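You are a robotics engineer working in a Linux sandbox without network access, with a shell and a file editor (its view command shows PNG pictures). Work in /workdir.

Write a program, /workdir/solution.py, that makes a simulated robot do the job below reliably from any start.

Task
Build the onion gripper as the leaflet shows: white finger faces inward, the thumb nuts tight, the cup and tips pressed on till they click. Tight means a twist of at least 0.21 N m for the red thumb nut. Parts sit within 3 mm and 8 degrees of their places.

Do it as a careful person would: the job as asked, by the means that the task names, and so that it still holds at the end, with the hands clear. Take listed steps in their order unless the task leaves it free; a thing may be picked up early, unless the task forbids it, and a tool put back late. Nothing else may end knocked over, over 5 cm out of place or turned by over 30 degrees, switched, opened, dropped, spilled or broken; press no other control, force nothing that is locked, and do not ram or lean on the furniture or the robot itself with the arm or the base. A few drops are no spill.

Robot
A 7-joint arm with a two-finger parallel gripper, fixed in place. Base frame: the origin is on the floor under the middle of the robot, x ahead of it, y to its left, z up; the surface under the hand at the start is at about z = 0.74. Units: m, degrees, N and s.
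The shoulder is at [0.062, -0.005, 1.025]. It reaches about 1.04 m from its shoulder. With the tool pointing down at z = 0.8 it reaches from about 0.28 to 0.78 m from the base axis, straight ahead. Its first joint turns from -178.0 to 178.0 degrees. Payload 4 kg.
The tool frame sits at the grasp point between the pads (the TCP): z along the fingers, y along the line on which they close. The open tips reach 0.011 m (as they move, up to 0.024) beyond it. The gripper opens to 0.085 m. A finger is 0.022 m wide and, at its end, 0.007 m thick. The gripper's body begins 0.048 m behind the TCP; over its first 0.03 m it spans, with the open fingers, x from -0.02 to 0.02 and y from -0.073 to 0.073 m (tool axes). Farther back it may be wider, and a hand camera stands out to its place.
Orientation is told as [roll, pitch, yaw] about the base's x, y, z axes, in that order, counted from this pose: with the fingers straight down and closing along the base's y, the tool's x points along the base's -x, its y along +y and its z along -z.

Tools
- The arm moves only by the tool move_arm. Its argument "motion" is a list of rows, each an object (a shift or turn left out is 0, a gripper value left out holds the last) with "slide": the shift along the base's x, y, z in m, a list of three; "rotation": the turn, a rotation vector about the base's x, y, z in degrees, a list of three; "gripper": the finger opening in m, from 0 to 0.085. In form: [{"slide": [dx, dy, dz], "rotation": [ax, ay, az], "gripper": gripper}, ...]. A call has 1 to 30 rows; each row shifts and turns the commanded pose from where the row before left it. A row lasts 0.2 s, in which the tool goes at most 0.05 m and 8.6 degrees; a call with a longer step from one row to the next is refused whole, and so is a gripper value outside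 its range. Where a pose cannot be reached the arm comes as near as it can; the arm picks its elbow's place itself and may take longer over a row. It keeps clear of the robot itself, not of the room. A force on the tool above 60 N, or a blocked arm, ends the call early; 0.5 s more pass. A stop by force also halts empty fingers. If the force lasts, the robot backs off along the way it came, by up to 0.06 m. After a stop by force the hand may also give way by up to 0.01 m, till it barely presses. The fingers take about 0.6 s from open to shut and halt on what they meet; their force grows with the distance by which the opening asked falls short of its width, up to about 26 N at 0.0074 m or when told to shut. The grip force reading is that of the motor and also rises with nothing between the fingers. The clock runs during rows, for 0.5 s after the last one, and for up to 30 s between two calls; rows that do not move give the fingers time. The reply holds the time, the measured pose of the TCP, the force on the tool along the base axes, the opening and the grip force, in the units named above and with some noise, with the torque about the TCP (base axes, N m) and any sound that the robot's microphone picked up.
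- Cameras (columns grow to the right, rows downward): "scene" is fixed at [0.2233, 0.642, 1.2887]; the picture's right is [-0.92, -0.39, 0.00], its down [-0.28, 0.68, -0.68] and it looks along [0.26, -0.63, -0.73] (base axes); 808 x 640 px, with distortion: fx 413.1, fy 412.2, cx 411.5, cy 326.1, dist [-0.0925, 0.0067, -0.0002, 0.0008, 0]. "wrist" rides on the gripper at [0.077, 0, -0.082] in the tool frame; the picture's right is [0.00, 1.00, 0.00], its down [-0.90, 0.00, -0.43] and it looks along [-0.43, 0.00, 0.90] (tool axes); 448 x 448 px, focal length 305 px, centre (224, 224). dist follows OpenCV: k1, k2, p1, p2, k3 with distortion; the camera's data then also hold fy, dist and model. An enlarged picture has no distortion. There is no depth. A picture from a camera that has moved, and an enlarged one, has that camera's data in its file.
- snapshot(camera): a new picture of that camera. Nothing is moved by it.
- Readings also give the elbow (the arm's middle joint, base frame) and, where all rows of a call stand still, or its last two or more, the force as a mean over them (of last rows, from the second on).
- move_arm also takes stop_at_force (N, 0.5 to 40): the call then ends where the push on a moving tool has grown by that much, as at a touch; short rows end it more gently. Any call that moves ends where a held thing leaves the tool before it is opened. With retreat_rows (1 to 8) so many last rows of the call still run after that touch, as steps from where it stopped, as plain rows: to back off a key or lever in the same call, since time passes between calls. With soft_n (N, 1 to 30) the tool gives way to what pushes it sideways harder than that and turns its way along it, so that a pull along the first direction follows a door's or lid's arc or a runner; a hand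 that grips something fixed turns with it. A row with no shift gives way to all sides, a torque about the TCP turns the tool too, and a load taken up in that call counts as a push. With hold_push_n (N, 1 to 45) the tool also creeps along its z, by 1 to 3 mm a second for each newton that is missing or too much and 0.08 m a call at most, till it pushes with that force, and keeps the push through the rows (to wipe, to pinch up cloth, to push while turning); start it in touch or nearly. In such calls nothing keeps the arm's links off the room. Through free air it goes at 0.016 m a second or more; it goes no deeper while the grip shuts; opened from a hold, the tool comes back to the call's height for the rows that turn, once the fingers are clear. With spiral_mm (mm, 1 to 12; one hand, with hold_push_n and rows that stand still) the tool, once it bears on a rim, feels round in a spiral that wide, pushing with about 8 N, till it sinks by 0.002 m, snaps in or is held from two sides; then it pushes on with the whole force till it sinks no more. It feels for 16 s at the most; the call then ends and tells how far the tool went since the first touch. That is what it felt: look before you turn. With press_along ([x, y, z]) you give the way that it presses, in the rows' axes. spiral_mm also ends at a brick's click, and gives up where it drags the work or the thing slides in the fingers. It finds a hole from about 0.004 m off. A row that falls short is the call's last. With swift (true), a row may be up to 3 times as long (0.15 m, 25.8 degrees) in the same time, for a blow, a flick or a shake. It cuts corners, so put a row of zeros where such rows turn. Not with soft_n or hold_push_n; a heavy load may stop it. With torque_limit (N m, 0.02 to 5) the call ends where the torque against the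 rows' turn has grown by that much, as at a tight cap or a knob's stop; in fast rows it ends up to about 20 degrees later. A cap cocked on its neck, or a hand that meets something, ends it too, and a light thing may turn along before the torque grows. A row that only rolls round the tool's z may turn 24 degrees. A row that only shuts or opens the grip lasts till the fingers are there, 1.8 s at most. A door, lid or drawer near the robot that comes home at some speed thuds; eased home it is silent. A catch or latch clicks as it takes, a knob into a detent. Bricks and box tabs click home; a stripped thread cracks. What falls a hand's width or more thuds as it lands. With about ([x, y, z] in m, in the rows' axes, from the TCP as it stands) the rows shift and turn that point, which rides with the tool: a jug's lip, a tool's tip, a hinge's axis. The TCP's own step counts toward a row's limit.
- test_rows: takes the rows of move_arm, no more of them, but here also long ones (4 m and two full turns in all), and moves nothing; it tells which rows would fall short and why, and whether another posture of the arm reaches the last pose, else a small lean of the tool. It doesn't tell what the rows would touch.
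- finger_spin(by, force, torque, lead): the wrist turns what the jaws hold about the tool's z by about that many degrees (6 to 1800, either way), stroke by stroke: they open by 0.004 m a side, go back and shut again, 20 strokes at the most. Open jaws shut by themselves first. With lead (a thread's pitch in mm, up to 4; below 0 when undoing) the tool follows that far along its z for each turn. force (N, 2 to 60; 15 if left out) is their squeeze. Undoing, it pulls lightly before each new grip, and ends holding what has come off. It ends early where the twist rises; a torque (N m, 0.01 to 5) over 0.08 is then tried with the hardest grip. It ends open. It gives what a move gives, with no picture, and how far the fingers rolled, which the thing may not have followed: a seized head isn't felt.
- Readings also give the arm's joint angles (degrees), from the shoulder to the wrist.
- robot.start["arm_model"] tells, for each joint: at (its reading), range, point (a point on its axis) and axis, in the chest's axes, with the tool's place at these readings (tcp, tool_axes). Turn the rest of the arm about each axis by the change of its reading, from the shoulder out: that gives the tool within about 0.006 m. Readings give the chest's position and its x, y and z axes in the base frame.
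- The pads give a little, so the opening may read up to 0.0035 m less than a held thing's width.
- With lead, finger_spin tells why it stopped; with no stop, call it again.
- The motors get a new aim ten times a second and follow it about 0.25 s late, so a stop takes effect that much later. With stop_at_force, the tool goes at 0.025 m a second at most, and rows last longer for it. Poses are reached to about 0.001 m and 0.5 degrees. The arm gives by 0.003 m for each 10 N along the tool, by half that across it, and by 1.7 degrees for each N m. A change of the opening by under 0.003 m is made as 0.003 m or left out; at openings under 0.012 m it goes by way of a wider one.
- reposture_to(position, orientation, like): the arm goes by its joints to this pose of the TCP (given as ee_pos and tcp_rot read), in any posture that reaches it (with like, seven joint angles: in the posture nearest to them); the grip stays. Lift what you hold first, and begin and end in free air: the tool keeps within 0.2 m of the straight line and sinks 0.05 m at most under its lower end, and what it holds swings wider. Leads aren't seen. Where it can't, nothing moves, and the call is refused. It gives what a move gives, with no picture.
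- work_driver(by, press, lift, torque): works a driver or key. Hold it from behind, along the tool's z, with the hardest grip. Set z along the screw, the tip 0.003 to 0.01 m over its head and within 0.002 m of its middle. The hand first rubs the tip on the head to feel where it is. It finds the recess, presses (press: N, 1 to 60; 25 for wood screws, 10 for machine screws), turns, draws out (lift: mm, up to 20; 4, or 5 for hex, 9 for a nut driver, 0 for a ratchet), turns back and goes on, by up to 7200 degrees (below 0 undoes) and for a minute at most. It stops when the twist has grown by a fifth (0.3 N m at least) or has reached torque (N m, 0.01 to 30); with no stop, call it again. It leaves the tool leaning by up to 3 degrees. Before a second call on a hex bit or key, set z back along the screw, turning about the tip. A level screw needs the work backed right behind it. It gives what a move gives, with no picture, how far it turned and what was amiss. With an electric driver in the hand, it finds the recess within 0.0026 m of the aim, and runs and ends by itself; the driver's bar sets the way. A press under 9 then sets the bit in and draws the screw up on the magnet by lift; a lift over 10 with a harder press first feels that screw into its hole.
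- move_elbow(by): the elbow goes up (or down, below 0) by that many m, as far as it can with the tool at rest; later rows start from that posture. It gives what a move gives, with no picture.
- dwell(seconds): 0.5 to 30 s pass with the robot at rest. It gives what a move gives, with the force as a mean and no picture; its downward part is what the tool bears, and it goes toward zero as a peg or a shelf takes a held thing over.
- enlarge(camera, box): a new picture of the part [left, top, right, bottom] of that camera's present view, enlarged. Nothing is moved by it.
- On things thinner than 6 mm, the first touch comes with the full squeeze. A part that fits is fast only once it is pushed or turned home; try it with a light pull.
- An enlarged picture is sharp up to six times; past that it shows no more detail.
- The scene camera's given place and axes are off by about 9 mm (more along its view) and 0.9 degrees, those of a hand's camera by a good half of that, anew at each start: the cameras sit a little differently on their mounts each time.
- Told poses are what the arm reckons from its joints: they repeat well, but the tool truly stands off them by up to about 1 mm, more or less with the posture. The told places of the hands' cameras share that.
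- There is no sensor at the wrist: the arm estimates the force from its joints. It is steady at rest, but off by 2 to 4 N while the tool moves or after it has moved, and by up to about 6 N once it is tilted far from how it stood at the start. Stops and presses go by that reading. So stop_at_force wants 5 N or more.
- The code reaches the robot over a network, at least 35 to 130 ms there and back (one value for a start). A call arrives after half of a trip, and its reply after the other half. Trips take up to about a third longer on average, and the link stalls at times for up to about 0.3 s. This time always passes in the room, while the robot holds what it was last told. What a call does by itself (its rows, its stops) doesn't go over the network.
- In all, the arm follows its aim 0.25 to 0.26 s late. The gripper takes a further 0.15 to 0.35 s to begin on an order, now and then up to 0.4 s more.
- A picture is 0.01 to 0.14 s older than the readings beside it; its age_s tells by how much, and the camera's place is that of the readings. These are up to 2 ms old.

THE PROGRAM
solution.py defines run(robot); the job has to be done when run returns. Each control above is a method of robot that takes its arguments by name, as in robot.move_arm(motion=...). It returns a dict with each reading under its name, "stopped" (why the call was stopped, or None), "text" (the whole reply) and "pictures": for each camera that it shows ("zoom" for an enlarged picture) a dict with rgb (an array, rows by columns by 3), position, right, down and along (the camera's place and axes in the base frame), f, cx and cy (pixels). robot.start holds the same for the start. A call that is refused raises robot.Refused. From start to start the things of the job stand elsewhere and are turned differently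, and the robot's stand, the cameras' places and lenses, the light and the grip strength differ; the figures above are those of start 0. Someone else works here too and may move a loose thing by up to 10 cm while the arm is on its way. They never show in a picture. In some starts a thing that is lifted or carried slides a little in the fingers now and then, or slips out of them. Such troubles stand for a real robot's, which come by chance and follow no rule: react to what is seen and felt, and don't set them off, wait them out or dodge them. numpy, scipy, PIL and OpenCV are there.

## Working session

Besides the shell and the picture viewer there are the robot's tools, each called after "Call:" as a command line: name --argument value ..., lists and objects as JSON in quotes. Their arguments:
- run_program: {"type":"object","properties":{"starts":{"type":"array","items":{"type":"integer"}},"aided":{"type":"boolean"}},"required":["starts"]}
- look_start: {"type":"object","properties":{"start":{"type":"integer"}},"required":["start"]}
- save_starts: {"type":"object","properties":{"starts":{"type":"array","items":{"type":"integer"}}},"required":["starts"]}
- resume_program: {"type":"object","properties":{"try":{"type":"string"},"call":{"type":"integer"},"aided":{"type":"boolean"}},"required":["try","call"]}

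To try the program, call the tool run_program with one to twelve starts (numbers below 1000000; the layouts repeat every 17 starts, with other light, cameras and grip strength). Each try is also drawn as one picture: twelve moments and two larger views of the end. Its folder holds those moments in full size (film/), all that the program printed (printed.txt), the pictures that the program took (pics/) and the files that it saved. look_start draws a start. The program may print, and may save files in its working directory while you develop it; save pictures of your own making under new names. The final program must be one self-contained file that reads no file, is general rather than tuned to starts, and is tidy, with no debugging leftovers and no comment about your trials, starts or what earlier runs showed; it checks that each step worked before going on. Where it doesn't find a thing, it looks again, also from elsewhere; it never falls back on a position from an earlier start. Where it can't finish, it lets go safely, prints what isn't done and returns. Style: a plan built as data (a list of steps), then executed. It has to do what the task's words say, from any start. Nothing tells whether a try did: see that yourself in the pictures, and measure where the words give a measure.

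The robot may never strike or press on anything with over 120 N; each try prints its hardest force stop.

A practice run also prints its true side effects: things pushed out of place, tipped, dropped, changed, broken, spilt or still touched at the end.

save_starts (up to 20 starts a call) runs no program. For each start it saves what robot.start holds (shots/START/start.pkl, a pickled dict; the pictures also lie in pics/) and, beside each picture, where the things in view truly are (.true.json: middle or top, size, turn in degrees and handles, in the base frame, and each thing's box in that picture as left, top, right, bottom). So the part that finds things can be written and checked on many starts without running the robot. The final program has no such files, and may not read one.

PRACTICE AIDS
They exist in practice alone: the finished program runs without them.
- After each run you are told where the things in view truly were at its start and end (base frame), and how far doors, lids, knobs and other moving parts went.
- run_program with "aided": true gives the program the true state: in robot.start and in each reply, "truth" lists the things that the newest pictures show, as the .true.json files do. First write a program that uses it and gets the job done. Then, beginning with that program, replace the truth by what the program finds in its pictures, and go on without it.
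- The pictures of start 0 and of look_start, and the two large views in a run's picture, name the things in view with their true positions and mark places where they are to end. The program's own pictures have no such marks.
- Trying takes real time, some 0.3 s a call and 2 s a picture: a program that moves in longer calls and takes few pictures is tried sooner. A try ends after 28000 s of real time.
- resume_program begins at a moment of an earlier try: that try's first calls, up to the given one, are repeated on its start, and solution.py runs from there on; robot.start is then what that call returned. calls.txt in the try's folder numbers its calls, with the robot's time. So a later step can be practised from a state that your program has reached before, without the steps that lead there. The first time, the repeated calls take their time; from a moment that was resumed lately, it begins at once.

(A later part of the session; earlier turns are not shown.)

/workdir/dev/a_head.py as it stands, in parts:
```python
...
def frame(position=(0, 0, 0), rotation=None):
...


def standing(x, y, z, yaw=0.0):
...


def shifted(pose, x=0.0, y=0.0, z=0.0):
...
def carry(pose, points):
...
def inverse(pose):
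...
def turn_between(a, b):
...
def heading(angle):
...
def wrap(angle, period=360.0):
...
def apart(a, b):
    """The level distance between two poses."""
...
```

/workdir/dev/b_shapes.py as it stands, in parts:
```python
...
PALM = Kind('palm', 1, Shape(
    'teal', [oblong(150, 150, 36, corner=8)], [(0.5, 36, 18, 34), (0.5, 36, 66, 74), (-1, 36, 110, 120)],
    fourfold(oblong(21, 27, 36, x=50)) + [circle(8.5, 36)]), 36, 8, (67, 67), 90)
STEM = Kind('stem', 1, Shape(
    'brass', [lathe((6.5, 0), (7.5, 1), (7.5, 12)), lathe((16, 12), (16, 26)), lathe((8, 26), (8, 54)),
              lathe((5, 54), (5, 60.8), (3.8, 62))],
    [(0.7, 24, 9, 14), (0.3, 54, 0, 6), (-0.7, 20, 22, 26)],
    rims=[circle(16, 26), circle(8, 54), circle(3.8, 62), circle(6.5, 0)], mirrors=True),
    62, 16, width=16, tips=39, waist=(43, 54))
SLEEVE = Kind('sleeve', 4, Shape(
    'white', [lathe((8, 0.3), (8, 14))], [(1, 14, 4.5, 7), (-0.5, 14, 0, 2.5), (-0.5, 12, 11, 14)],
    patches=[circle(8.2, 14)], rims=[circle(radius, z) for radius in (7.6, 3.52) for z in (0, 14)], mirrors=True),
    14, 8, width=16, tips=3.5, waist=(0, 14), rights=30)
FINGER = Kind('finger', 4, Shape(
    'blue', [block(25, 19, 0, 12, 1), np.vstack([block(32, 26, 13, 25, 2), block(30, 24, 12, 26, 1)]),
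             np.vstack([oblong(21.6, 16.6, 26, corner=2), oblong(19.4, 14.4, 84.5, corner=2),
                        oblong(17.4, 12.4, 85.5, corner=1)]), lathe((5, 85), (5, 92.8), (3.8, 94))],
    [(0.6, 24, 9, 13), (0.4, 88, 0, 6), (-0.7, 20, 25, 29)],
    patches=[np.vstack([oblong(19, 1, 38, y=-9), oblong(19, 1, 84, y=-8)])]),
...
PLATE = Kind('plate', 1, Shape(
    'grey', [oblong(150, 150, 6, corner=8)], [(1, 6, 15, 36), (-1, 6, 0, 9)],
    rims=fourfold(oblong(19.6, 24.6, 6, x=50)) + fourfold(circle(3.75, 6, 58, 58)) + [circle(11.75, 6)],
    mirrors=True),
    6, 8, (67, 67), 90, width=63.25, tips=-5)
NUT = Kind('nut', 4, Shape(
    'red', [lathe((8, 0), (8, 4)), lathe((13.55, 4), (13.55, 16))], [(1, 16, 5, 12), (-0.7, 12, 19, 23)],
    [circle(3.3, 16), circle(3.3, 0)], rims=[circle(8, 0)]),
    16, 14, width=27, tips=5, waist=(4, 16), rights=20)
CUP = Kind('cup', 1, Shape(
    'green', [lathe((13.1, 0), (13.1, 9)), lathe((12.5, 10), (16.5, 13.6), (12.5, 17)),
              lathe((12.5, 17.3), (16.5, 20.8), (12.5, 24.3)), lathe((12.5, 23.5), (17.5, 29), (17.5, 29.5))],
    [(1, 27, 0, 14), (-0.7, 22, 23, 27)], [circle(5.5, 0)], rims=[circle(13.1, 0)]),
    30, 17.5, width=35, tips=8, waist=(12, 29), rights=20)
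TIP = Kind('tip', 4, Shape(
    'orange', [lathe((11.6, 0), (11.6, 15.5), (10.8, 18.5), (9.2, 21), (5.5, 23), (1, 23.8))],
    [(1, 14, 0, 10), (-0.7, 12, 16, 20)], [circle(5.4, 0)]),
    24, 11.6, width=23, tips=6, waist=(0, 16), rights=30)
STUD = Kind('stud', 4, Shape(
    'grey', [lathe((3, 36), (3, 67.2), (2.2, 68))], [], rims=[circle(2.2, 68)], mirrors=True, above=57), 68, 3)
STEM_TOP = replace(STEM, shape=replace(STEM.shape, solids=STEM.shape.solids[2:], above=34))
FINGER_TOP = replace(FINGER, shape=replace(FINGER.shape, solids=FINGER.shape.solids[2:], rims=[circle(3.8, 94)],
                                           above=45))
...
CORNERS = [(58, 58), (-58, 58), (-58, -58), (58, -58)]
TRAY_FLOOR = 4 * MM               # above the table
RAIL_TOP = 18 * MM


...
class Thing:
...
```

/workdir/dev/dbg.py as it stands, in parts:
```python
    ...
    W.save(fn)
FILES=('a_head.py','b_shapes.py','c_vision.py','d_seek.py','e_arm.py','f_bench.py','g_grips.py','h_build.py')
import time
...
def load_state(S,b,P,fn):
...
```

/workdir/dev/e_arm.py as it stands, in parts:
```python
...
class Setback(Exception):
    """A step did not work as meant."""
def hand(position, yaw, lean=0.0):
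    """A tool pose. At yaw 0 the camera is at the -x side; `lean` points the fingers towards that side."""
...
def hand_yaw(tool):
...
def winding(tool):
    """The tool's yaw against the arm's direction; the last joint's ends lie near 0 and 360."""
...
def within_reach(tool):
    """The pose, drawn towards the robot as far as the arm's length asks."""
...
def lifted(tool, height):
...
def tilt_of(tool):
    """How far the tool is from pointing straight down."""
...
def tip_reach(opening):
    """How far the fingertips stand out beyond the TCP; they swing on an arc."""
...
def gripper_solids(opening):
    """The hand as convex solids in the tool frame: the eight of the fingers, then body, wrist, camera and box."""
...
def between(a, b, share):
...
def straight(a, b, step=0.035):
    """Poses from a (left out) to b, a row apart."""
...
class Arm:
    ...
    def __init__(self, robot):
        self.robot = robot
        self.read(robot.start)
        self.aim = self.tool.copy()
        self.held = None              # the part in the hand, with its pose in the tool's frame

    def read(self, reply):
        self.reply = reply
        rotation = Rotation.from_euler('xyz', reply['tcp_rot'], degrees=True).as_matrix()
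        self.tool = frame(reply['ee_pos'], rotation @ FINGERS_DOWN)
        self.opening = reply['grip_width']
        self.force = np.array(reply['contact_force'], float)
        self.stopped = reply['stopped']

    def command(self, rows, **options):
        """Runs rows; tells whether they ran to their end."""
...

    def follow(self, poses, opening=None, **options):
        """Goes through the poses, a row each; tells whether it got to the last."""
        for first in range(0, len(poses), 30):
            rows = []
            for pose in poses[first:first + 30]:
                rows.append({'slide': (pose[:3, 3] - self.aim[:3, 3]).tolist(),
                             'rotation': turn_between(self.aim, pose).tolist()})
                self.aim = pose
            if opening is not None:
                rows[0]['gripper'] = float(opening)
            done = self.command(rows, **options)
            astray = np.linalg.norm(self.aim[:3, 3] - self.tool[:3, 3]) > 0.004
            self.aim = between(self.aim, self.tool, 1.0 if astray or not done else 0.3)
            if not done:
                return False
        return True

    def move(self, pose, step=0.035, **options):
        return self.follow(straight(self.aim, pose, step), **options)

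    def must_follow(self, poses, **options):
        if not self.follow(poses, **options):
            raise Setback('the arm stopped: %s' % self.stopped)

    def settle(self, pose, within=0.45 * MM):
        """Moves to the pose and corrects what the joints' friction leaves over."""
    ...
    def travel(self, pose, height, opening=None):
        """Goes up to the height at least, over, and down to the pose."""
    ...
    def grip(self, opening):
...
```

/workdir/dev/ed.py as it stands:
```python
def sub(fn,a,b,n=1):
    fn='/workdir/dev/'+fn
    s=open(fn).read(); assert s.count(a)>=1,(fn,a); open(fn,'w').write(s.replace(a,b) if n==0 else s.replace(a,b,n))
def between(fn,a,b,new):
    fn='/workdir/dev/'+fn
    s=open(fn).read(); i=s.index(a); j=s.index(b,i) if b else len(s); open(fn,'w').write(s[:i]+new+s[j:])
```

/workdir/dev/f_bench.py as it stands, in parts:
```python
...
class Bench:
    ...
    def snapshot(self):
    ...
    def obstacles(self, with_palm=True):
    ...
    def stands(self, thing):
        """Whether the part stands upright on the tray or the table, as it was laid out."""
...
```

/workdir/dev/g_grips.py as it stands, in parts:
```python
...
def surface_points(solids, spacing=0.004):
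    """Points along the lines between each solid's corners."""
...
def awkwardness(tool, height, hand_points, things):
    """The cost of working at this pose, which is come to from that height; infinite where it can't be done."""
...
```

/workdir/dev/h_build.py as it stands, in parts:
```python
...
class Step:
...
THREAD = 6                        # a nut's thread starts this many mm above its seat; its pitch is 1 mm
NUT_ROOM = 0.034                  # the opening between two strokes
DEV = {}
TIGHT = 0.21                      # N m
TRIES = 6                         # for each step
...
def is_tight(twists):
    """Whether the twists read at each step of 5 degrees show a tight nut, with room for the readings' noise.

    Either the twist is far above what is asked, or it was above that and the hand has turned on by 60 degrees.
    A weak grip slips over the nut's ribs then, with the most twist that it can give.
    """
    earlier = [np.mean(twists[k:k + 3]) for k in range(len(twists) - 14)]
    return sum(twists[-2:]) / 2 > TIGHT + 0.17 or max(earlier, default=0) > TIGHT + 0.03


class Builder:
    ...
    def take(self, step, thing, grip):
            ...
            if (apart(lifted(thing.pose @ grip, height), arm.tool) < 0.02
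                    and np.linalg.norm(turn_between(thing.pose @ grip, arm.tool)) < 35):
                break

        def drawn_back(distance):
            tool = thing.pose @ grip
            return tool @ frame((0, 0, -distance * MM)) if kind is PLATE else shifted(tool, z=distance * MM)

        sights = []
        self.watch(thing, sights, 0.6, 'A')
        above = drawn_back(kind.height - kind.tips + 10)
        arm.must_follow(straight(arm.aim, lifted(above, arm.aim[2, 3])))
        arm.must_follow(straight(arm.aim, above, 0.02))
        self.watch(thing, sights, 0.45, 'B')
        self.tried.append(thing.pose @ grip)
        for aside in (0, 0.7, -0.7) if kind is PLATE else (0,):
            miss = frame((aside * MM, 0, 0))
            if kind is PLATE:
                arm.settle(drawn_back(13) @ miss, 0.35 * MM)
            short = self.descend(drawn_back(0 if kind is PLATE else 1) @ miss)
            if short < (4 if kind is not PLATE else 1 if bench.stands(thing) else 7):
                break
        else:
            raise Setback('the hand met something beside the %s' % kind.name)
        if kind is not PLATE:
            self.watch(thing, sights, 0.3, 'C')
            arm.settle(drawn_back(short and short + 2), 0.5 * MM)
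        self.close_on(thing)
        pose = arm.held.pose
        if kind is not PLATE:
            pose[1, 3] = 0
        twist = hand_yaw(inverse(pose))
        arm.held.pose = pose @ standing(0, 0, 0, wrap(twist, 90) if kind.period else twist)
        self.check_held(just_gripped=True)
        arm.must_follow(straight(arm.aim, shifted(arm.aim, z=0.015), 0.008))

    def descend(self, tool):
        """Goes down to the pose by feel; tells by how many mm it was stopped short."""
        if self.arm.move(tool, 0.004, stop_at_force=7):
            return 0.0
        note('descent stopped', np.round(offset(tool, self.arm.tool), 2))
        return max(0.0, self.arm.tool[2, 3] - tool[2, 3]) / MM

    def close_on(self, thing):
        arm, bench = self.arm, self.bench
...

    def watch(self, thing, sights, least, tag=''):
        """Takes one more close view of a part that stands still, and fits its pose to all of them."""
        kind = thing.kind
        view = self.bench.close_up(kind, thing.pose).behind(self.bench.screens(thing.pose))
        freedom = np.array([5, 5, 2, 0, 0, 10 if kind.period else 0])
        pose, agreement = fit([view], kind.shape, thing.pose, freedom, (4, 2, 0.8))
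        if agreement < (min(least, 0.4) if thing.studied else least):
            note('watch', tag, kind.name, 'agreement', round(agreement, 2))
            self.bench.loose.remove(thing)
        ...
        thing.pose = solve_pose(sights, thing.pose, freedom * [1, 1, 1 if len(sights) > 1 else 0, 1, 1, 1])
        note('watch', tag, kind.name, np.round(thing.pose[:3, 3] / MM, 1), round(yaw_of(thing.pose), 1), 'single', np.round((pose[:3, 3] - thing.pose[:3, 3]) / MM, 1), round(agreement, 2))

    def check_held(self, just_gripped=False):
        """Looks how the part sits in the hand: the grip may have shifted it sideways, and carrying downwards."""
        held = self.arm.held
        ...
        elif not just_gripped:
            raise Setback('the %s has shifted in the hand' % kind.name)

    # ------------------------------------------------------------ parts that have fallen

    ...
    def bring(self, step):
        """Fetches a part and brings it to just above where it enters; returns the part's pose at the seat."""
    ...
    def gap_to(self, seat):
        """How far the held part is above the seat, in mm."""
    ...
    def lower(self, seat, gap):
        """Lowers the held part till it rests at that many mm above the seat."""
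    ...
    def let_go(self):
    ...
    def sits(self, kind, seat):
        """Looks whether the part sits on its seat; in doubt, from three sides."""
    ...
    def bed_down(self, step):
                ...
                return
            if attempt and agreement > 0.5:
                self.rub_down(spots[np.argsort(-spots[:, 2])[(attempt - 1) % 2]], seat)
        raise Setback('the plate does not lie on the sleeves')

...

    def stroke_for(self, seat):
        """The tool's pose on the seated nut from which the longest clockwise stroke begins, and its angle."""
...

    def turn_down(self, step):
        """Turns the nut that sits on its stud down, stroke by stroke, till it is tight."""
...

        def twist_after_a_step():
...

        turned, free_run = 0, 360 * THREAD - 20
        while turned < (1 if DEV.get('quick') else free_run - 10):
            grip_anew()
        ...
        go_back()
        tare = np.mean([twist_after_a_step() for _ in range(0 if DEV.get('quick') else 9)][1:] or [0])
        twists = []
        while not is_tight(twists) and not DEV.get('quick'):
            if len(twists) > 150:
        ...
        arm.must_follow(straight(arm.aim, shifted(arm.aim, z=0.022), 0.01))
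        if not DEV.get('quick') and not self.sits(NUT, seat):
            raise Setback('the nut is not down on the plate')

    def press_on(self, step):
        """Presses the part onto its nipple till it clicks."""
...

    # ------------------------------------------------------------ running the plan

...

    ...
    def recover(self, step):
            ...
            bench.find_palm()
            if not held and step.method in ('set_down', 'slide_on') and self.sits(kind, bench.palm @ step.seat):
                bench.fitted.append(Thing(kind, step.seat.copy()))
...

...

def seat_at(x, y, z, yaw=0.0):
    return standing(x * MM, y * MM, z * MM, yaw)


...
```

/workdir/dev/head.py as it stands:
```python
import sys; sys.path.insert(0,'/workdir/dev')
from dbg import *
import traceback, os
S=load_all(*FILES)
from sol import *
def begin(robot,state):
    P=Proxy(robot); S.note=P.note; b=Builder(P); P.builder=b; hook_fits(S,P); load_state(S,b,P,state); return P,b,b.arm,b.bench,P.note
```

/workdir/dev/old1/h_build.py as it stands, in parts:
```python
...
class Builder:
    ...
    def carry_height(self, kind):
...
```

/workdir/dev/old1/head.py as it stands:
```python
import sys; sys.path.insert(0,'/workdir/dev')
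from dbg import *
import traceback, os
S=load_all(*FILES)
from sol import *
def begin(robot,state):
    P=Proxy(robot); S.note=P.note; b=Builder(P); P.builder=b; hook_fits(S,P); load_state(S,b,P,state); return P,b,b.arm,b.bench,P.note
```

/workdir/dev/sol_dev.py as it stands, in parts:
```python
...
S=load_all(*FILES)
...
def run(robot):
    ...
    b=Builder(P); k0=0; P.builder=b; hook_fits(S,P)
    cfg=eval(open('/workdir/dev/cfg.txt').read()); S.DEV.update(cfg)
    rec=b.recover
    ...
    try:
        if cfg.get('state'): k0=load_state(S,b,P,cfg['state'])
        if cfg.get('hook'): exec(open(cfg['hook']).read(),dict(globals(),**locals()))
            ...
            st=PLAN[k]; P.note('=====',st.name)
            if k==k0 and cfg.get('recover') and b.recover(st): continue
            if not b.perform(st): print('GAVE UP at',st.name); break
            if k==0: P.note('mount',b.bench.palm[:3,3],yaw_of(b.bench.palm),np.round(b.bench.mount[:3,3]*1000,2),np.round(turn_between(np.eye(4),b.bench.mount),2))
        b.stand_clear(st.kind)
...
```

```bash
cd /workdir; cat > solution.py <<'E'
exec(open('/workdir/dev/head.py').read())
def run(robot):
    P,b,arm,bench,note=begin(robot,'/workdir/runs/027_start22/state13.pkl')
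    st=PLAN[13]; seat=bench.palm@st.seat
    def true(reply=None):
        t=(reply or robot.snapshot(camera='wrist')).get('truth')
        if isinstance(t,dict): t=t.get('things',t)
        c=[x for x in (t or []) if 'nut' in x['name'] and np.linalg.norm(np.array(x['centre'][:2])-seat[:2,3])<0.01]
        return (c[0]['yaw'],c[0]['centre'][2]) if c else None
    note('first',true())
    tw=arm.twist
    def twist(angle,centre=None,**o):
        r=tw(angle,centre,**o); note('twist',round(angle,1),'hand',round(hand_yaw(arm.tool),1),'open',arm.opening,'M',arm.reply['moment'][2],'nut',true(arm.reply),(arm.stopped or '')[:40]); return r
    arm.twist=twist
    b.sits=lambda *a: True
    b.turn_down(st)
    first,angle=b.stroke_for(seat)
    for step,lim in ((2,0.3),(2,0.5),(6,0.5),(20,0.8)):
        arm.grip(NUT_ROOM); tw(winding(first)-winding(arm.aim)); arm.settle(first); arm.grip(0.0)
        pivot=frame(arm.aim[:3,3]); h=hand_yaw(arm.tool)
        arm.follow([pivot@standing(0,0,0,-step*(k+1))@inverse(pivot)@arm.aim for k in range(min(30,120//step))],torque_limit=lim)
        note('run',step,lim,round(wrap(h-hand_yaw(arm.tool)),1),arm.opening,arm.reply['moment'][2],true(arm.reply),arm.stopped)
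    arm.grip(NUT_ROOM); tw(winding(first)-winding(arm.aim)-130); arm.settle(arm.aim)
    r=robot.finger_spin(by=180,force=60,torque=0.3,lead=1); arm.read(r); arm.aim=arm.tool.copy()
    note('spin',r['text'][:600],true())
    arm.grip(NUT_ROOM); tw(winding(first)-winding(arm.aim)-200); arm.grip(0.0)
    for k in range(24): arm.twist(3)
E
```

```text
(no output)
```

Call:
resume_program --try "027_start22" --call 387 --aided true

```text
start 22: the program ran to its end; ended at 682 s after 142 calls; force stops 0; side effects: grip nut2 is still touched; picture: runs/029_start22/film.png
truly, at the start (base frame, m): gripper palm middle [0.596, 0.298, 0.774], turned -40.0 degrees; bellows finger middle [0.327, 0.565, 0.791], turned -30.0 degrees; bellows finger middle [0.416, 0.567, 0.791], turned -39.0 degrees; bellows finger middle [0.465, 0.528, 0.791], turned -39.0 degrees; bellows finger middle [0.513, 0.49, 0.791], turned -39.0 degrees; spacer sleeve middle [0.658, 0.146, 0.751], turned -45.0 degrees; spacer sleeve middle [0.701, 0.102, 0.751], turned -45.0 degrees; spacer sleeve middle [0.745, 0.058, 0.751], turned -45.0 degrees; spacer sleeve middle [0.789, 0.014, 0.751], turned -45.0 degrees; suction stem middle [0.386, 0.531, 0.775], turned -19.0 degrees; clamp plate middle [0.811, 0.168, 0.761], turned -45.0 degrees; red thumb nut middle [0.617, 0.105, 0.752], turned -45.0 degrees; finger tip middle [0.379, 0.47, 0.756], turned 77.0 degrees; red thumb nut middle [0.66, 0.061, 0.752], turned -45.0 degrees; finger tip middle [0.316, 0.497, 0.756], turned 20.0 degrees; red thumb nut middle [0.704, 0.017, 0.752], turned -45.0 degrees
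truly, at the end (base frame, m): gripper palm middle [0.596, 0.298, 0.774], turned -40.0 degrees; bellows finger middle [0.564, 0.26, 0.811], turned 140.0 degrees; bellows finger middle [0.558, 0.33, 0.811], turned 50.0 degrees; bellows finger middle [0.634, 0.266, 0.811], turned -130.0 degrees; bellows finger middle [0.628, 0.336, 0.811], turned -40.0 degrees; suction stem middle [0.596, 0.298, 0.795], turned -13.0 degrees; clamp plate middle [0.596, 0.298, 0.793], turned 50.0 degrees; red thumb nut middle [0.617, 0.105, 0.752], turned -45.0 degrees; finger tip middle [0.379, 0.47, 0.756], turned 77.0 degrees; red thumb nut middle [0.66, 0.061, 0.752], turned -45.0 degrees; finger tip middle [0.316, 0.497, 0.756], turned 20.0 degrees; red thumb nut middle [0.678, 0.306, 0.804], turned -36.0 degrees; finger tip middle [0.378, 0.419, 0.756], turned -39.0 degrees; red thumb nut middle [0.748, -0.027, 0.752], turned -45.0 degrees; finger tip middle [0.426, 0.38, 0.756], turned -39.0 degrees; suction cup middle [0.435, 0.46, 0.759], turned -39.0 degrees
```

```bash
cd /workdir; cut -c1-700 runs/029_start22/notes.txt | sed 's/np.float64//g'
```

```text
[387 0s] first (-39.0, 0.81)
[387 0s] stroke 270 0.0 315.0
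[392 451s] twist -0.0 hand -18.6 open 0.034 M -0.08 nut (-39.0, 0.81) 
[395 461s] twist -270 hand 71.1 open 0.026 M 0.13 nut (49.0, 0.809) 
[395 461s] turned 270 [0.1 0.7 3. ] 0.026 [-0.2  1.4  3.3] 0.13 
[397 468s] twist 270.1 hand -18.5 open 0.0344 M -0.02 nut (49.0, 0.809) 
[401 476s] twist -270 hand 71.1 open 0.026 M -0.17 nut (139.0, 0.808) 
[401 476s] turned 541 [0.1 0.4 1.9] 0.026 [-1.9  1.3 -0.2] -0.17 
[403 482s] twist 270.1 hand -18.6 open 0.034 M -0.21 nut (139.0, 0.808) 
[406 492s] twist -270 hand 71.4 open 0.026 M 0.03 nut (-131.0, 0.808) 
[406 492s] turned 810 [-0.5 -0.4  1.9] 0.026 [ 0.5  0.2 -0.1] 0.03 
[408 499s] twist 270.0 hand -18.2 open 0.0344 M -0.08 nut (-131.0, 0.808) 
[411 506s] twist -270 hand 71.1 open 0.026 M -0.11 nut (-41.0, 0.807) 
[411 506s] turned 1081 [-0.2 -0.3  1.4] 0.026 [ 1.3 -0.8 -0.6] -0.11 
[413 512s] twist 270.1 hand -18.7 open 0.0344 M -0.05 nut (-41.0, 0.807) 
[416 519s] twist -270 hand 71.2 open 0.026 M -0.03 nut (49.0, 0.806) 
[416 519s] turned 1351 [-0.1 -0.3  0.4] 0.026 [ 1.1 -0.5  0.6] -0.03 
[418 525s] twist 270.1 hand -18.4 open 0.0344 M -0.02 nut (49.0, 0.806) 
[421 532s] twist -270 hand 71.2 open 0.026 M -0.14 nut (139.0, 0.805) 
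[421 532s] turned 1621 [ 0.1  0.2 -0. ] 0.026 [1.2 0.5 0.4] -0.14 
[423 538s] twist 270.0 hand -18.6 open 0.0344 M -0.18 nut (139.0, 0.805) 
[427 548s] twist -270 hand 71.4 open 0.026 M -0.08 nut (-131.0, 0.805) 
[427 548s] turned 1891 [ 0.1  0.  -0.3] 0.026 [ 0.5 -0.4  1.4] -0.08 
[429 554s] twist 270.0 hand -18.5 open 0.0344 M -0.15 nut (-131.0, 0.805) 
[434 562s] twist -249.4 hand -267.8 open 0.026 M -0.07 nut (-20.0, 0.804) 
[434 562s] turned 2140 [ 0.2  0.6 -0.7] 0.026 [-0.6  1.6  0.8] -0.07 
[436 568s] twist 249.4 hand -18.1 open 0.0344 M -0.02 nut (-20.0, 0.804) 
[442 572s] twist -5 hand -23.7 open 0.0344 M -0.07 nut (-20.0, 0.804) 
[443 573s] twist -5 hand -28.5 open 0.0344 M -0.2 nut (-20.0, 0.804) 
[444 574s] twist -5 hand -33.5 open 0.0344 M -0.06 nut (-20.0, 0.804) 
[445 575s] twist -5 hand -38.5 open 0.0344 M -0.11 nut (-20.0, 0.804) 
[446 576s] twist -5 hand -43.7 open 0.0344 M -0.09 nut (-20.0, 0.804) 
[447 576s] twist -5 hand -48.5 open 0.0344 M 0.02 nut (-20.0, 0.804) 
[448 577s] twist -5 hand -53.6 open 0.0344 M -0.03 nut (-20.0, 0.804) 
[449 578s] twist -5 hand -58.6 open 0.0344 M -0.04 nut (-20.0, 0.804) 
[450 579s] twist -5 hand -63.6 open 0.0344 M 0.05 nut (-20.0, 0.804) 
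[452 581s] twist 44.9 hand -18.7 open 0.0344 M -0.12 nut (-20.0, 0.804) 
[455 583s] twist -5 hand -23.5 open 0.0281 M -0.17 nut (-25.0, 0.804) 
[456 584s] twist -5 hand -28.4 open 0.0281 M -0.09 nut (-29.0, 0.804) 
[457 585s] twist -5 hand -33.3 open 0.0281 M -0.12 nut (-34.0, 0.804) 
[458 586s] twist -5 hand -38.6 open 0.0281 M -0.08 nut (-40.0, 0.804) 
[459 586s] twist -5 hand -43.5 open 0.0281 M 0.02 nut (-45.0, 0.804) 
[460 587s] twist -5 hand -48.4 open 0.0281 M 0.04 nut (-49.0, 0.804) 
[461 588s] twist -5 hand -53.3 open 0.0281 M 0.04 nut (-50.0, 0.804) 
[462 589s] twist -5 hand -58.5 open 0.0276 M -0.1 nut (-50.0, 0.804) 
[463 590s] twist -5 hand -63.6 open 0.0272 M 0.03 nut (-50.0, 0.804) 
[464 590s] twist -5 hand -68.7 open 0.0264 M -0.1 nut (-50.0, 0.804) 
[465 591s] twist -5 hand -73.3 open 0.026 M 0.23 nut (-51.0, 0.804) 
[466 592s] twist -5 hand -78.1 open 0.026 M 0.0 nut (-55.0, 0.804) 
[467 593s] twist -5 hand -83.1 open 0.026 M 0.33 nut (-59.0, 0.804) 
[468 593s] twist -5 hand -88.1 open 0.026 M 0.28 nut (-64.0, 0.804) 
[469 594s] twist -5 hand -93.0 open 0.0264 M 0.39 nut (-68.0, 0.804) 
[469 594s] tighten -0.06 [-0.11, -0.03, -0.06, -0.02, 0.08, 0.1, 0.1, -0.04, 0.09, -0.04, 0.29, 0.06, 0.39, 0.34, 0.45] 0.0264
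[477 608s] run 2 0.3 28.7 0.026 -0.14 (-68.0, 0.804) stopped in row 16: the torque grew by the amount asked; the commanded pose is now the measured one
[482 620s] run 2 0.5 60.1 0.0276 -0.09 (-70.0, 0.804) None
[487 628s] run 6 0.5 31.0 0.026 0.2 (-70.0, 0.804) stopped in row 7: the torque grew by the amount asked; the commanded pose is now the measured one
[496 639s] run 20 0.8 119.9 0.026 0.22 (-71.0, 0.804) None
[499 642s] spin clock: 659.0
ee_pos: [0.6775, 0.305, 0.8304]
tcp_rot: [-0.4, 0.0, 174.9]
contact_force: [-1.3, 0.4, -2.1]
mean force: [-1.29, 0.52, -2.13]
moment: [0.04, -0.18, -0.15]
grip_width: 0.0413
finger_force: 0.1
joint angles: [33.4, 65.5, 26.7, 38.0, -24.9, 79.9, -22.2]
elbow: [0.3839, 0.2059, 1.197]
chest position: [0.0002, 0.0002, 1.0249]
chest axes: [[1.0, 0.0, 0.0], [0.0, 1.0, 0.0], [0.0, 0.0, 1.0]]
fingers rolled: 59.0
strokes: 2
stopped: the twist at the wrist rose to the torque asked for (-71.0, 0.804)
[503 664s] twist 3 hand -216.6 open 0.0276 M -0.24 nut (-71.0, 0.804) 
[504 665s] twist 3 hand -213.6 open 0.0276 M -0.18 nut (-71.0, 0.804) 
[505 666s] twist 3 hand -210.6 open 0.0281 M -0.12 nut (-71.0, 0.804) 
[506 666s] twist 3 hand -207.6 open 0.0281 M -0.11 nut (-70.0, 0.804) 
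[507 667s] twist 3 hand -204.3 open 0.0281 M -0.23 nut (-70.0, 0.804) 
[508 668s] twist 3 hand -201.4 open 0.0281 M -0.18 nut (-70.0, 0.804) 
[509 669s] twist 3 hand -198.3 open 0.0276 M -0.19 nut (-70.0, 0.804) 
[510 669s] twist 3 hand -195.1 open 0.0276 M -0.18 nut (-70.0, 0.804) 
[511 670s] twist 3 hand -191.9 open 0.0272 M -0.19 nut (-70.0, 0.804) 
[512 671s] twist 3 hand -189.1 open 0.0268 M -0.12 nut (-70.0, 0.804) 
[513 672s] twist 3 hand -186.0 open 0.0264 M -0.05 nut (-70.0, 0.804) 
[514 673s] twist 3 hand -183.2 open 0.026 M -0.16 nut (-70.0, 0.804) 
[515 673s] twist 3 hand -180.6 open 0.026 M -0.44 nut (-70.0, 0.804) 
[516 674s] twist 3 hand -177.5 open 0.026 M -0.44 nut (-67.0, 0.804) 
[517 675s] twist 3 hand -174.6 open 0.0264 M -0.35 nut (-64.0, 0.804) 
[518 676s] twist 3 hand -171.6 open 0.0264 M -0.26 nut (-61.0, 0.804) 
[519 676s] twist 3 hand -168.4 open 0.0264 M -0.32 nut (-58.0, 0.804) 
[520 677s] twist 3 hand -165.5 open 0.0264 M -0.37 nut (-55.0, 0.804) 
[521 678s] twist 3 hand -162.2 open 0.0264 M -0.33 nut (-52.0, 0.804) 
[522 679s] twist 3 hand -159.2 open 0.0264 M -0.25 nut (-49.0, 0.804) 
[523 680s] twist 3 hand -156.3 open 0.026 M -0.14 nut (-46.0, 0.804) 
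[524 680s] twist 3 hand -153.3 open 0.026 M -0.12 nut (-43.0, 0.804) 
[525 681s] twist 3 hand -150.4 open 0.026 M -0.05 nut (-40.0, 0.804) 
[526 682s] twist 3 hand -147.1 open 0.026 M -0.13 nut (-36.0, 0.804) 
```

```bash
cd /workdir; grep -h "clicked" runs/027_*/notes.txt | awk '{print $NF}' | sort -n | tr '\n' ' '; mkdir -p dev/old4; cp dev/[a-h]_*.py dev/old4/; python3 - <<'E'
import sys; sys.path.insert(0,'/workdir/dev')
from ed import *
# arm
sub('e_arm.py',"""        self.robot = robot
        self.read(robot.start)
""","""        self.robot = robot
        self.clicked = False          # whether a snap has been heard since this was last reset
        self.read(robot.start)
""")
sub('e_arm.py',"""        self.stopped = reply['stopped']
""","""        self.stopped = reply['stopped']
        self.clicked |= 'snap' in str(reply.get('heard'))
""")
between('e_arm.py',"    def follow(self","    def move(self",'''    def follow(self, poses, opening=None, **options):
        """Goes through the poses, a row each; tells whether it got to the last."""
        while poses:
            rows = [{'slide': (b[:3, 3] - a[:3, 3]).tolist(), 'rotation': turn_between(a, b).tolist()}
                    for a, b in zip([self.aim] + poses, poses[:30])]
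            if opening is not None:
                rows[0]['gripper'] = float(opening)
            done, last, poses = self.command(rows, **options), poses[len(rows) - 1], poses[30:]
            miss = np.linalg.norm(last[:3, 3] - self.tool[:3, 3])
            self.aim = between(last, self.tool, 1.0 if miss > 0.004 or not done else 0.3)
            if not done or miss > 0.02:
                return False
            poses = poses and straight(self.aim, poses[0], 0.049) + poses[1:]
        return True

''')
sub('e_arm.py',"""raise Setback('the arm stopped: %s' % self.stopped)""","""raise Setback('the arm did not get there: %s' % (self.stopped or 'it fell short'))""")
# shapes
sub('b_shapes.py',"""RAIL_TOP = 18 * MM
""","""TRAY_RIM = 10 * MM
RAIL_TOP = 18 * MM
""")
# build
sub('h_build.py',"DEV = {}\n","")
sub('h_build.py',"sum(twists[-2:]) / 2 > TIGHT + 0.17","sum(twists[-3:]) / 3 > TIGHT + 0.17")
between('h_build.py',"        sights = []\n        self.watch(thing, sights, 0.6, 'A')","    def descend(",'''        sights = []
        self.watch(thing, sights, 0.6)
        above = drawn_back(kind.height - kind.tips + 10)
        arm.must_follow(straight(arm.aim, lifted(above, arm.aim[2, 3])))
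        arm.must_follow(straight(arm.aim, above, 0.02))
        self.watch(thing, sights, 0.45)
        earlier = sum(apart(thing.pose @ grip, old) < 0.02 for old in self.tried)
        self.tried.append(thing.pose @ grip)
        if kind is PLATE:
            for aside in (0, 0.7, -0.7):
                arm.settle(drawn_back(13) @ frame((aside * MM, 0, 0)), 0.35 * MM)
                short = self.descend(drawn_back(0) @ frame((aside * MM, 0, 0)))
                if short < (1 if bench.stands(thing) else 7):
                    break
            else:
                raise Setback('the hand met something beside the plate')
        else:
            over_rim = max(0, (TRAY_RIM - TRAY_FLOOR) / MM + 1.5 - kind.tips) if earlier else 0
            short = self.descend(drawn_back(over_rim + 1))
            if short > 4:
                raise Setback('the hand met something beside the %s' % kind.name)
            self.watch(thing, sights, 0.3)
            arm.settle(drawn_back(over_rim + (short and short + 2)), 0.5 * MM)
        self.close_on(thing)
        pose = arm.held.pose
        if kind is not PLATE:
            pose[1, 3] = 0
        twist = hand_yaw(inverse(pose))
        arm.held.pose = pose @ standing(0, 0, 0, wrap(twist, 90) if kind.period else twist)
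        self.source = arm.tool @ arm.held.pose
        if self.check_held(just_gripped=True) < 0.6 and earlier < 2:
            arm.held = None
            raise Setback('the %s is not gripped squarely' % kind.name)
        arm.must_follow(straight(arm.aim, shifted(arm.aim, z=0.015), 0.008))

''')
sub('h_build.py',"def watch(self, thing, sights, least, tag=''):","def watch(self, thing, sights, least):")
sub('h_build.py',"note('watch', tag, kind.name, 'agreement'","note('watch', 'ABCD'[len(sights)], kind.name, 'agreement'")
sub('h_build.py',"note('watch', tag, kind.name, np","note('watch', 'ABCD'[len(sights) - 1], kind.name, np")
sub('h_build.py','''        """Looks how the part sits in the hand: the grip may have shifted it sideways, and carrying downwards."""''',
'''        """Looks how the part sits in the hand, and returns the agreement.

        The grip may have shifted it sideways, and carrying downwards.
        """''')
sub('h_build.py',"""            raise Setback('the %s has shifted in the hand' % kind.name)
""","""            raise Setback('the %s has shifted in the hand' % kind.name)
        return agreement
""")
between('h_build.py',"            if attempt and agreement > 0.5:\n                self.rub_down","    def stroke_for",'''            highest = spots[np.argsort(-spots[:, 2])[(attempt - 1) % 2]]
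            if attempt and agreement > 0.5 and self.touch(highest, seat[2, 3] + PLATE.height * MM):
                arm.follow([shifted(arm.aim, *(0.002 * heading(angle))) for angle in range(0, 720, 45)], hold_push_n=8)
        raise Setback('the plate does not lie on the sleeves')

    def touch(self, point, lowest):
        """Sets the shut fingers on a point that may give way down to the lowest height; tells whether they met it."""
        arm, bench = self.arm, self.bench
        points, others = surface_points(gripper_solids(0)), bench.obstacles(with_palm=False)
        tools = [hand((*point[:2], lowest + 0.006), yaw, lean) @ frame((0, 0, -tip_reach(0)))
                 for lean in (0, 6, 12) for yaw in range(0, 360, 15)]
        tool = min(tools, key=lambda tool: tilt_of(tool) + awkwardness(tool, bench.carry_height(), points, others))
        arm.travel(shifted(tool, z=point[2] - lowest + 0.008), bench.carry_height(), 0.0)
        return not arm.move(shifted(tool, z=-0.016), 0.002, stop_at_force=7)

''')
sub('h_build.py',"while turned < (1 if DEV.get('quick') else free_run - 10):","while turned < free_run - 10:")
sub('h_build.py',"tare = np.mean([twist_after_a_step() for _ in range(0 if DEV.get('quick') else 9)][1:] or [0])","tare = np.mean([twist_after_a_step() for _ in range(9)][1:])")
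sub('h_build.py',"while not is_tight(twists) and not DEV.get('quick'):","while not is_tight(twists):")
sub('h_build.py',"if not DEV.get('quick') and not self.sits(NUT, seat):","if not self.sits(NUT, seat):")
between('h_build.py',"    def press_on(self","    # ------------------------------------------------------------ running",'''    def push(self, depth):
        """Pushes down in short steps, till a click is heard, the force is high or the hand has sunk by that many mm."""
        arm = self.arm
        lowest = arm.tool[2, 3] - depth * MM
        for _ in range(15):
            if arm.clicked or arm.force[2] > 36 or arm.tool[2, 3] < lowest:
                break
            arm.move(shifted(arm.aim, z=-0.0025))
            note('push', arm.force[2], round((arm.tool[2, 3] - lowest) / MM - depth, 1), arm.clicked)
        arm.move(arm.tool)

    def press_on(self, step):
        """Sets the part on its nipple and presses it till it clicks, or till the pads slide on it."""
        arm = self.arm
        arm.clicked = False
        seat = self.bring(step)
        self.lower(seat, 1)
        self.push(self.gap_to(seat) + 3)
        self.let_go()
        if not (arm.clicked or self.sits(step.kind, seat)):
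            raise Setback('the %s does not sit in its place' % step.kind.name)
        self.bench.fitted.append(Thing(step.kind, inverse(self.bench.palm) @ seat))

    def press_home(self, step):
        """If the part has not clicked yet, presses on its top with the shut fingers."""
        arm, bench = self.arm, self.bench
        top = carry(bench.palm @ bench.fitted[-1].pose, [0, 0, step.kind.height * MM])
        if not arm.clicked and self.touch(top, top[2]):
            self.push(5)
            arm.must_follow(straight(arm.aim, within_reach(shifted(arm.aim, z=0.03)), 0.01))
        if not arm.clicked:
            raise Setback('the %s did not click' % step.kind.name)

''')
sub('h_build.py',"step.method in ('set_down', 'slide_on') and","step.method in ('set_down', 'slide_on', 'press_on') and")
between('h_build.py',"def seat_at(","def run(robot)",'''# ---------------------------------------------------------------- the plan

def seat_at(x, y, z, yaw=0.0):
    return standing(x * MM, y * MM, z * MM, yaw)


def nut_steps(name, x, y):
    return [Step(name + ' on', 'set_down', NUT, seat_at(x, y, 56 + THREAD), 6, Thing(STUD, seat_at(x, y, 0))),
            Step(name + ' tight', 'turn_down', NUT, seat_at(x, y, 56))]


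def push_fit_steps(name, kind, seat, entry, pin):
    return [Step(name + ' on', 'press_on', kind, seat, entry, pin), Step(name + ' clicked', 'press_home', kind, seat)]


POCKETS = [(50, 0, -90), (0, 50, 0), (-50, 0, 90), (0, -50, 180)]     # these yaws turn the white faces inward
PLAN = [
    Step('palm found', 'get_ready', PALM, seat_at(0, 0, 0)),
    Step('stem in', 'set_down', STEM, seat_at(0, 0, 24), 12),
    *(Step('sleeve %d on' % k, 'set_down', SLEEVE, seat_at(x, y, 36), 32) for k, (x, y) in enumerate(CORNERS, 1)),
    *(Step('finger %d in' % k, 'set_down', FINGER, seat_at(x, y, 24, yaw), 12)
      for k, (x, y, yaw) in enumerate(POCKETS, 1)),
    Step('plate on', 'slide_on', PLATE, seat_at(0, 0, 50), 69),
    Step('plate down', 'bed_down', PLATE, seat_at(0, 0, 50)),
    *(step for k, (x, y) in enumerate(CORNERS[::2] + CORNERS[1::2], 1) for step in nut_steps('nut %d' % k, x, y)),
    *push_fit_steps('cup', CUP, seat_at(0, 0, 78), 8, Thing(STEM_TOP, seat_at(0, 0, 24))),
    *(step for k, (x, y, yaw) in enumerate(POCKETS, 1) for step in push_fit_steps(
        'tip %d' % k, TIP, seat_at(x, y, 109.5), 8.5, Thing(FINGER_TOP, seat_at(x, y, 24, yaw)))),
]


''')
s=open('/workdir/dev/sol_dev.py').read()
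s=s.replace("; S.DEV.update(cfg)","").replace("k0=load_state(S,b,P,cfg['state'])","k0=load_state(S,b,P,cfg['state']); k0=cfg.get('k0',k0)")
s=s.replace("""            if k==k0 and cfg.get('recover')""","""            if st.method in cfg.get('skip',()): continue
            if st.method=='turn_down' and robot.start.get('truth') is not None: y0=nut_yaw(robot,b,st)
            if k==k0 and cfg.get('recover')""")
s=s.replace("""            if k==0: P.note""","""            if st.method=='turn_down' and robot.start.get('truth') is not None: P.note('TRUE past seat',(y0-nut_yaw(robot,b,st))%360)
            if k==0: P.note""")
s=s.replace("def run(robot):","""def nut_yaw(robot,b,st):
    t=b.arm.reply.get('truth') or []
    c=[x for x in t if 'nut' in x['name'] and np.linalg.norm(np.array(x['centre'][:2])-(b.bench.palm@st.seat)[:2,3])<0.01]
    return c[0]['yaw'] if c else np.nan
def run(robot):""")
open('/workdir/dev/sol_dev.py','w').write(s)
E
grep -n DEV dev/[a-h]_*.py; echo "{'state':'/workdir/runs/027_start19/state05.pkl','until':6}" > dev/cfg.txt; cp dev/sol_dev.py solution.py; grep "STATE state22" runs/027_start3/notes.txt
```

```text
-21.3 -11.0 -3.2 -2.5 -2.2 -1.3 -0.4 -0.2 -0.1 -0.1 0.1 0.1 0.1 0.2 0.3 0.4 0.5 0.5 0.5 0.6 0.6 0.6 0.6 0.6 0.7 0.7 0.8 0.8 0.8 0.8 0.9 0.9 1.1 1.3 1.5 [840 1180s] STATE state22.pkl call 840
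```

Call:
resume_program --try "027_start19" --call 152

```text
start 19: the program ran to its end; ended at 316 s after 101 calls; force stops 0; side effects: none; picture: runs/030_start19/film.png
truly, at the start (base frame, m): gripper palm middle [0.571, 0.299, 0.774], turned 29.0 degrees; bellows finger middle [0.256, 0.5, 0.791], turned -88.0 degrees; bellows finger middle [0.435, 0.586, 0.791], turned -71.0 degrees; bellows finger middle [0.449, 0.523, 0.791], turned -43.0 degrees; bellows finger middle [0.494, 0.481, 0.791], turned -43.0 degrees; spacer sleeve middle [0.658, 0.146, 0.751], turned -45.0 degrees; spacer sleeve middle [0.701, 0.102, 0.751], turned -45.0 degrees; spacer sleeve middle [0.732, 0.042, 0.751], turned -68.0 degrees; spacer sleeve middle [0.809, -0.008, 0.751], turned 71.0 degrees; suction stem middle [0.292, 0.537, 0.775], turned 142.0 degrees; clamp plate middle [0.811, 0.168, 0.761], turned -45.0 degrees; red thumb nut middle [0.617, 0.105, 0.752], turned -45.0 degrees; finger tip middle [0.369, 0.488, 0.756], turned 48.0 degrees; red thumb nut middle [0.66, 0.061, 0.752], turned -45.0 degrees; finger tip middle [0.354, 0.583, 0.756], turned 0.0 degrees; red thumb nut middle [0.704, 0.017, 0.752], turned -45.0 degrees
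truly, at the end (base frame, m): gripper palm middle [0.571, 0.299, 0.774], turned 29.0 degrees; bellows finger middle [0.256, 0.5, 0.791], turned -88.0 degrees; bellows finger middle [0.435, 0.586, 0.791], turned -71.0 degrees; bellows finger middle [0.449, 0.523, 0.791], turned -43.0 degrees; bellows finger middle [0.494, 0.481, 0.791], turned -43.0 degrees; spacer sleeve middle [0.593, 0.378, 0.783], turned -36.0 degrees; spacer sleeve middle [0.493, 0.321, 0.783], turned -37.0 degrees; spacer sleeve middle [0.549, 0.221, 0.783], turned -70.0 degrees; spacer sleeve middle [0.651, 0.277, 0.783], turned 142.0 degrees; suction stem middle [0.571, 0.299, 0.795], turned 111.0 degrees; clamp plate middle [0.811, 0.168, 0.761], turned -45.0 degrees; red thumb nut middle [0.617, 0.105, 0.752], turned -45.0 degrees; finger tip middle [0.369, 0.488, 0.756], turned 48.0 degrees; red thumb nut middle [0.66, 0.061, 0.752], turned -45.0 degrees; finger tip middle [0.354, 0.583, 0.756], turned 0.0 degrees; red thumb nut middle [0.704, 0.017, 0.752], turned -45.0 degrees
sleeve 4 on: the sleeve is not gripped squarely
real 94 cpu 28
```

```bash
cd /workdir; cut -c1-200 runs/030_start19/notes.txt; echo "{'state':'/workdir/runs/027_start3/state22.pkl','k0':24}" > dev/cfg.txt; grep -B3 -h -E "clicked .* -(21.3|11.0)" runs/027_*/notes.txt
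```

```text
[152 0s] STATE state05.pkl call 152
[152 0s] ===== sleeve 4 on
[156 189s] watch A sleeve [809.1  -7.6 743.6] 0.0 single [0.4 0.  1.9] 0.92
[159 192s] watch B sleeve [809.6  -7.8 746.4] 0.0 single [-0.3 -0.1 -0.8] 0.96
[161 194s] watch C sleeve [809.3  -7.8 744.9] 0.0 single [-0.   0.  -0.4] 0.93
[167 199s] gripped sleeve 0.0149 27.6 lean 11.9
[168 199s] held sleeve [-0.89 -0.12 -0.   -0.    0.   -0.  ] 0.46 0.0149
[168 199s] SETBACK sleeve 4 on the sleeve is not gripped squarely [ 0.805 -0.01   0.776]
[168 199s] STATE setback168.pkl call 168
[175 208s] guess sleeve 0.31 [ 0.654 -0.033  0.752]
[182 218s] studied sleeve [651.3 -43.9 736.8] lean 90 44 0.31
[182 218s] guess sleeve 0.38 [ 0.671 -0.05   0.752]
[190 230s] studied sleeve [664.7 -57.4 734.7] lean 87 45 0.3
[190 230s] guess sleeve 0.35 [ 0.677 -0.076  0.752]
[197 242s] studied sleeve [680.  -72.7 737.6] lean 73 -40 0.2
[202 252s] looked for sleeve [0.259 0.503] ['tip', 'tip', 'tip', 'tip', 'cup', 'finger', 'finger', 'nut', 'nut', 'nut', 'nut', 'plate', 'finger']
[207 258s] looked for sleeve [0.508 0.317] ['tip', 'tip', 'tip', 'cup', 'finger', 'tip', 'finger', 'finger', 'nut', 'nut', 'nut', 'nut', 'plate']
[212 263s] looked for sleeve [0.568 0.212] ['nut', 'nut', 'tip', 'tip', 'tip', 'cup', 'finger', 'tip', 'finger', 'finger', 'nut', 'nut', 'plate']
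[217 269s] looked for sleeve [0.613 0.377] ['cup', 'finger', 'tip', 'nut', 'nut', 'tip', 'tip', 'tip', 'finger', 'finger', 'nut', 'nut', 'plate']
[222 277s] looked for sleeve [0.445 0.592] ['tip', 'tip', 'tip', 'tip', 'cup', 'finger', 'finger', 'finger', 'finger', 'nut', 'nut', 'nut', 'nut', 'plate']
[227 284s] looked for sleeve [0.711 0.034] ['nut', 'nut', 'nut', 'nut', 'plate', 'sleeve', 'tip', 'tip', 'tip', 'tip', 'cup', 'finger', 'finger', 'finger', 'finger']
[230 290s] watch A sleeve [804.7  -8.7 743.6] 0.0 single [ 0.3 -0.3  2.1] 0.85
[233 293s] watch B sleeve [804.7  -9.  744.2] 0.0 single [ 0.5 -0.7  1.9] 0.83
[235 294s] watch C sleeve [804.8  -8.9 744.3] 0.0 single [ 0.3 -0.1  0.5] 0.8
[237 297s] gripped sleeve 0.0149 27.5 lean 12.2
[238 297s] held sleeve [-0.7   0.14  0.    0.   -0.   -0.  ] 0.93 0.0149
[241 302s] palm [-0.56 -0.06  0.32] -0.12 0.99
[244 304s] held sleeve [-0.17  0.02  0.5  -0.   -0.37  0.  ] 0.87 0.0149
[245 304s] palm [ 0.27  0.05 -0.08] 0.11 0.92
[247 306s] settled [1.000e-02 6.000e-02 3.478e+01] [-0.04  0.06  0.24]
[248 308s] down [-0.21 -0.68 21.09] [ 0.6 -2.5  1.7] True
[249 312s] felt [ 1.2  -0.62  0.9 ] [-0.2 -1.  -1.3] stopped in row 3: it sank and bears again, or is held from two sides; the commanded pose is now the measured one
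[252 314s] confirm sleeve [-0.82  0.93  0.09] 0.0 0.83
[253 316s] STATE state06.pkl call 253
[956 1326s] settled [ 0.15  0.34 11.33] [ 0.01 -0.   -0.11]
[957 1328s] down [0.09 0.22 1.75] [ 1.7 -1.7  7.1] False
[965 1335s] SOUND heard snap
[965 1335s] clicked [12.2, 15.4, 18.1, 18.3, 18.5, 17.9, 18.0, 20.3] -11.0
--
[991 1362s] settled [ 0.24 -0.12 11.3 ] [ 0.05  0.08 -0.11]
[992 1364s] down [ 0.1  -0.2   1.52] [0.  0.7 8. ] False
[1003 1373s] SOUND heard snap
[1003 1373s] clicked [13.5, 16.7, 18.5, 18.3, 18.3, 16.5, 18.5, 18.0, 18.4, 17.6, 16.1] -21.3
```

Call:
resume_program --try "027_start3" --call 840

```text
start 3: the program ran to its end; ended at 1304 s after 104 calls; force stops 0; side effects: none; picture: runs/031_start3/film.png
truly, at the start (base frame, m): gripper palm middle [0.568, 0.239, 0.774], turned 148.0 degrees; bellows finger middle [0.385, 0.573, 0.791], turned 52.0 degrees; bellows finger middle [0.467, 0.519, 0.791], turned -134.0 degrees; bellows finger middle [0.488, 0.474, 0.791], turned -46.0 degrees; bellows finger middle [0.532, 0.43, 0.791], turned -46.0 degrees; spacer sleeve middle [0.693, 0.111, 0.751], turned -45.0 degrees; spacer sleeve middle [0.737, 0.067, 0.751], turned -45.0 degrees; spacer sleeve middle [0.792, 0.029, 0.751], turned 38.0 degrees; spacer sleeve middle [0.824, -0.021, 0.751], turned -45.0 degrees; suction stem middle [0.447, 0.613, 0.771], turned -22.0 degrees; clamp plate middle [0.846, 0.133, 0.761], turned -45.0 degrees; red thumb nut middle [0.652, 0.07, 0.752], turned -45.0 degrees; finger tip middle [0.302, 0.466, 0.756], turned -46.0 degrees; red thumb nut middle [0.696, 0.026, 0.752], turned -45.0 degrees; finger tip middle [0.373, 0.419, 0.756], turned 78.0 degrees; red thumb nut middle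 [0.74, -0.018, 0.752], turned -45.0 degrees
truly, at the end (base frame, m): gripper palm middle [0.568, 0.239, 0.774], turned 147.0 degrees; bellows finger middle [0.596, 0.282, 0.811], turned -33.0 degrees; bellows finger middle [0.542, 0.198, 0.811], turned 147.0 degrees; bellows finger middle [0.527, 0.267, 0.811], turned 57.0 degrees; bellows finger middle [0.61, 0.213, 0.811], turned -123.0 degrees; suction stem middle [0.569, 0.24, 0.795], turned -51.0 degrees; clamp plate middle [0.569, 0.24, 0.793], turned 58.0 degrees; red thumb nut middle [0.551, 0.32, 0.804], turned 25.0 degrees; finger tip middle [0.61, 0.213, 0.862], turned -49.0 degrees; red thumb nut middle [0.488, 0.222, 0.804], turned -62.0 degrees; finger tip middle [0.527, 0.267, 0.862], turned 61.0 degrees; red thumb nut middle [0.648, 0.257, 0.804], turned -63.0 degrees; finger tip middle [0.542, 0.198, 0.863], turned -124.0 degrees; red thumb nut middle [0.586, 0.159, 0.804], turned 26.0 degrees; finger tip middle [0.596, 0.282, 0.863], turned -124.0 degrees; suction cup middle [0.569, 0.24, 0.833], turned -80.0 degrees
real 76 cpu 12
```

```bash
cd /workdir; grep -v -E "watch|STATE|palm|pin" runs/031_start3/notes.txt | cut -c1-120 | awk '/push/{printf "%s/%s ",$4,$5; next}{print}'; ls runs/030_start19/pics | sed -n 1,60p | grep png | tr '\n' ' '
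```

```text
[840 0s] ===== tip 2 on
[851 1195s] gripped tip 0.0231 21.6 lean 0.2
[852 1195s] held tip [ 1.19  0.09  0.    0.   -0.    0.  ] 0.67 0.0231
[858 1202s] held tip [-0.26  0.05  0.69 -0.    0.17  0.  ] 0.86 0.0231
[864 1207s] settled [ 0.4   0.18 11.36] [ 0.05 -0.11 -0.15]
[865 1209s] down [-0.54 -0.05  1.18] [0.1 0.4 6.2] False
9.7/-0.1 12.5/-0.5 16.9/-0.7 17.8/-2.3 19.7/-4.8 [874 1218s] confirm tip [-0.29 -0.28  1.52] 0.0 0.99
[874 1218s] ===== tip 2 clicked
[877 1224s] SOUND heard snap
[879 1227s] ===== tip 3 on
[889 1240s] gripped tip 0.0228 22.3 lean 0.4
[890 1240s] held tip [ 0.46  0.09 -0.   -0.    0.    0.  ] 0.93 0.0228
[896 1246s] held tip [-0.14 -0.    0.31 -0.    0.13 -0.  ] 0.95 0.0228
[898 1248s] settled [ 0.18 -0.28 11.43] [ 0.19 -0.12 -0.04]
[899 1250s] down [ 0.34 -0.39  1.94] [1.4 0.4 3.7] True
8.1/-0.1 11.6/-0.2 15.1/-0.3 17.0/-1.3 [904 1254s] SOUND heard snap
17.9/-3.6 [907 1258s] ===== tip 3 clicked
[907 1258s] ===== tip 4 on
[918 1271s] gripped tip 0.0228 22.8 lean 0.2
[919 1271s] held tip [ 0.65  0.12  0.    0.    0.   -0.  ] 0.9 0.0228
[925 1280s] held tip [-0.23  0.07  0.43 -0.    0.17 -0.  ] 0.96 0.0228
[927 1282s] settled [ 0.07  0.3  11.58] [-0.09 -0.14 -0.23]
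[928 1284s] down [-0.45  0.25  1.6 ] [1.5 0.3 3. ] True
7.6/-0.1 10.9/-0.2 14.5/-0.3 18.2/-1.2 17.6/-3.4 17.1/-6.1 [938 1293s] confirm tip [ 0.06 -0.35  1.54] 0.0 0.99
[938 1293s] ===== tip 4 clicked
[941 1300s] SOUND heard snap
179_zoom.png 182_wrist.png 183_zoom.png 186_zoom.png 188_zoom.png 196_zoom.png 202_zoom.png 204_zoom.png 206_zoom.png 209_zoom.png 212_zoom.png 215_zoom.png 217_zoom.png 221_zoom.png 223_zoom.png 226_zoom.png 228_zoom.png 229_scene.png 231_zoom.png 233_zoom.png 235_zoom.png 239_zoom.png 242_zoom.png 244_zoom.png 246_zoom.png 249_zoom.png 252_zoom.png 255_zoom.png 256_scene.png 258_zoom.png 
```

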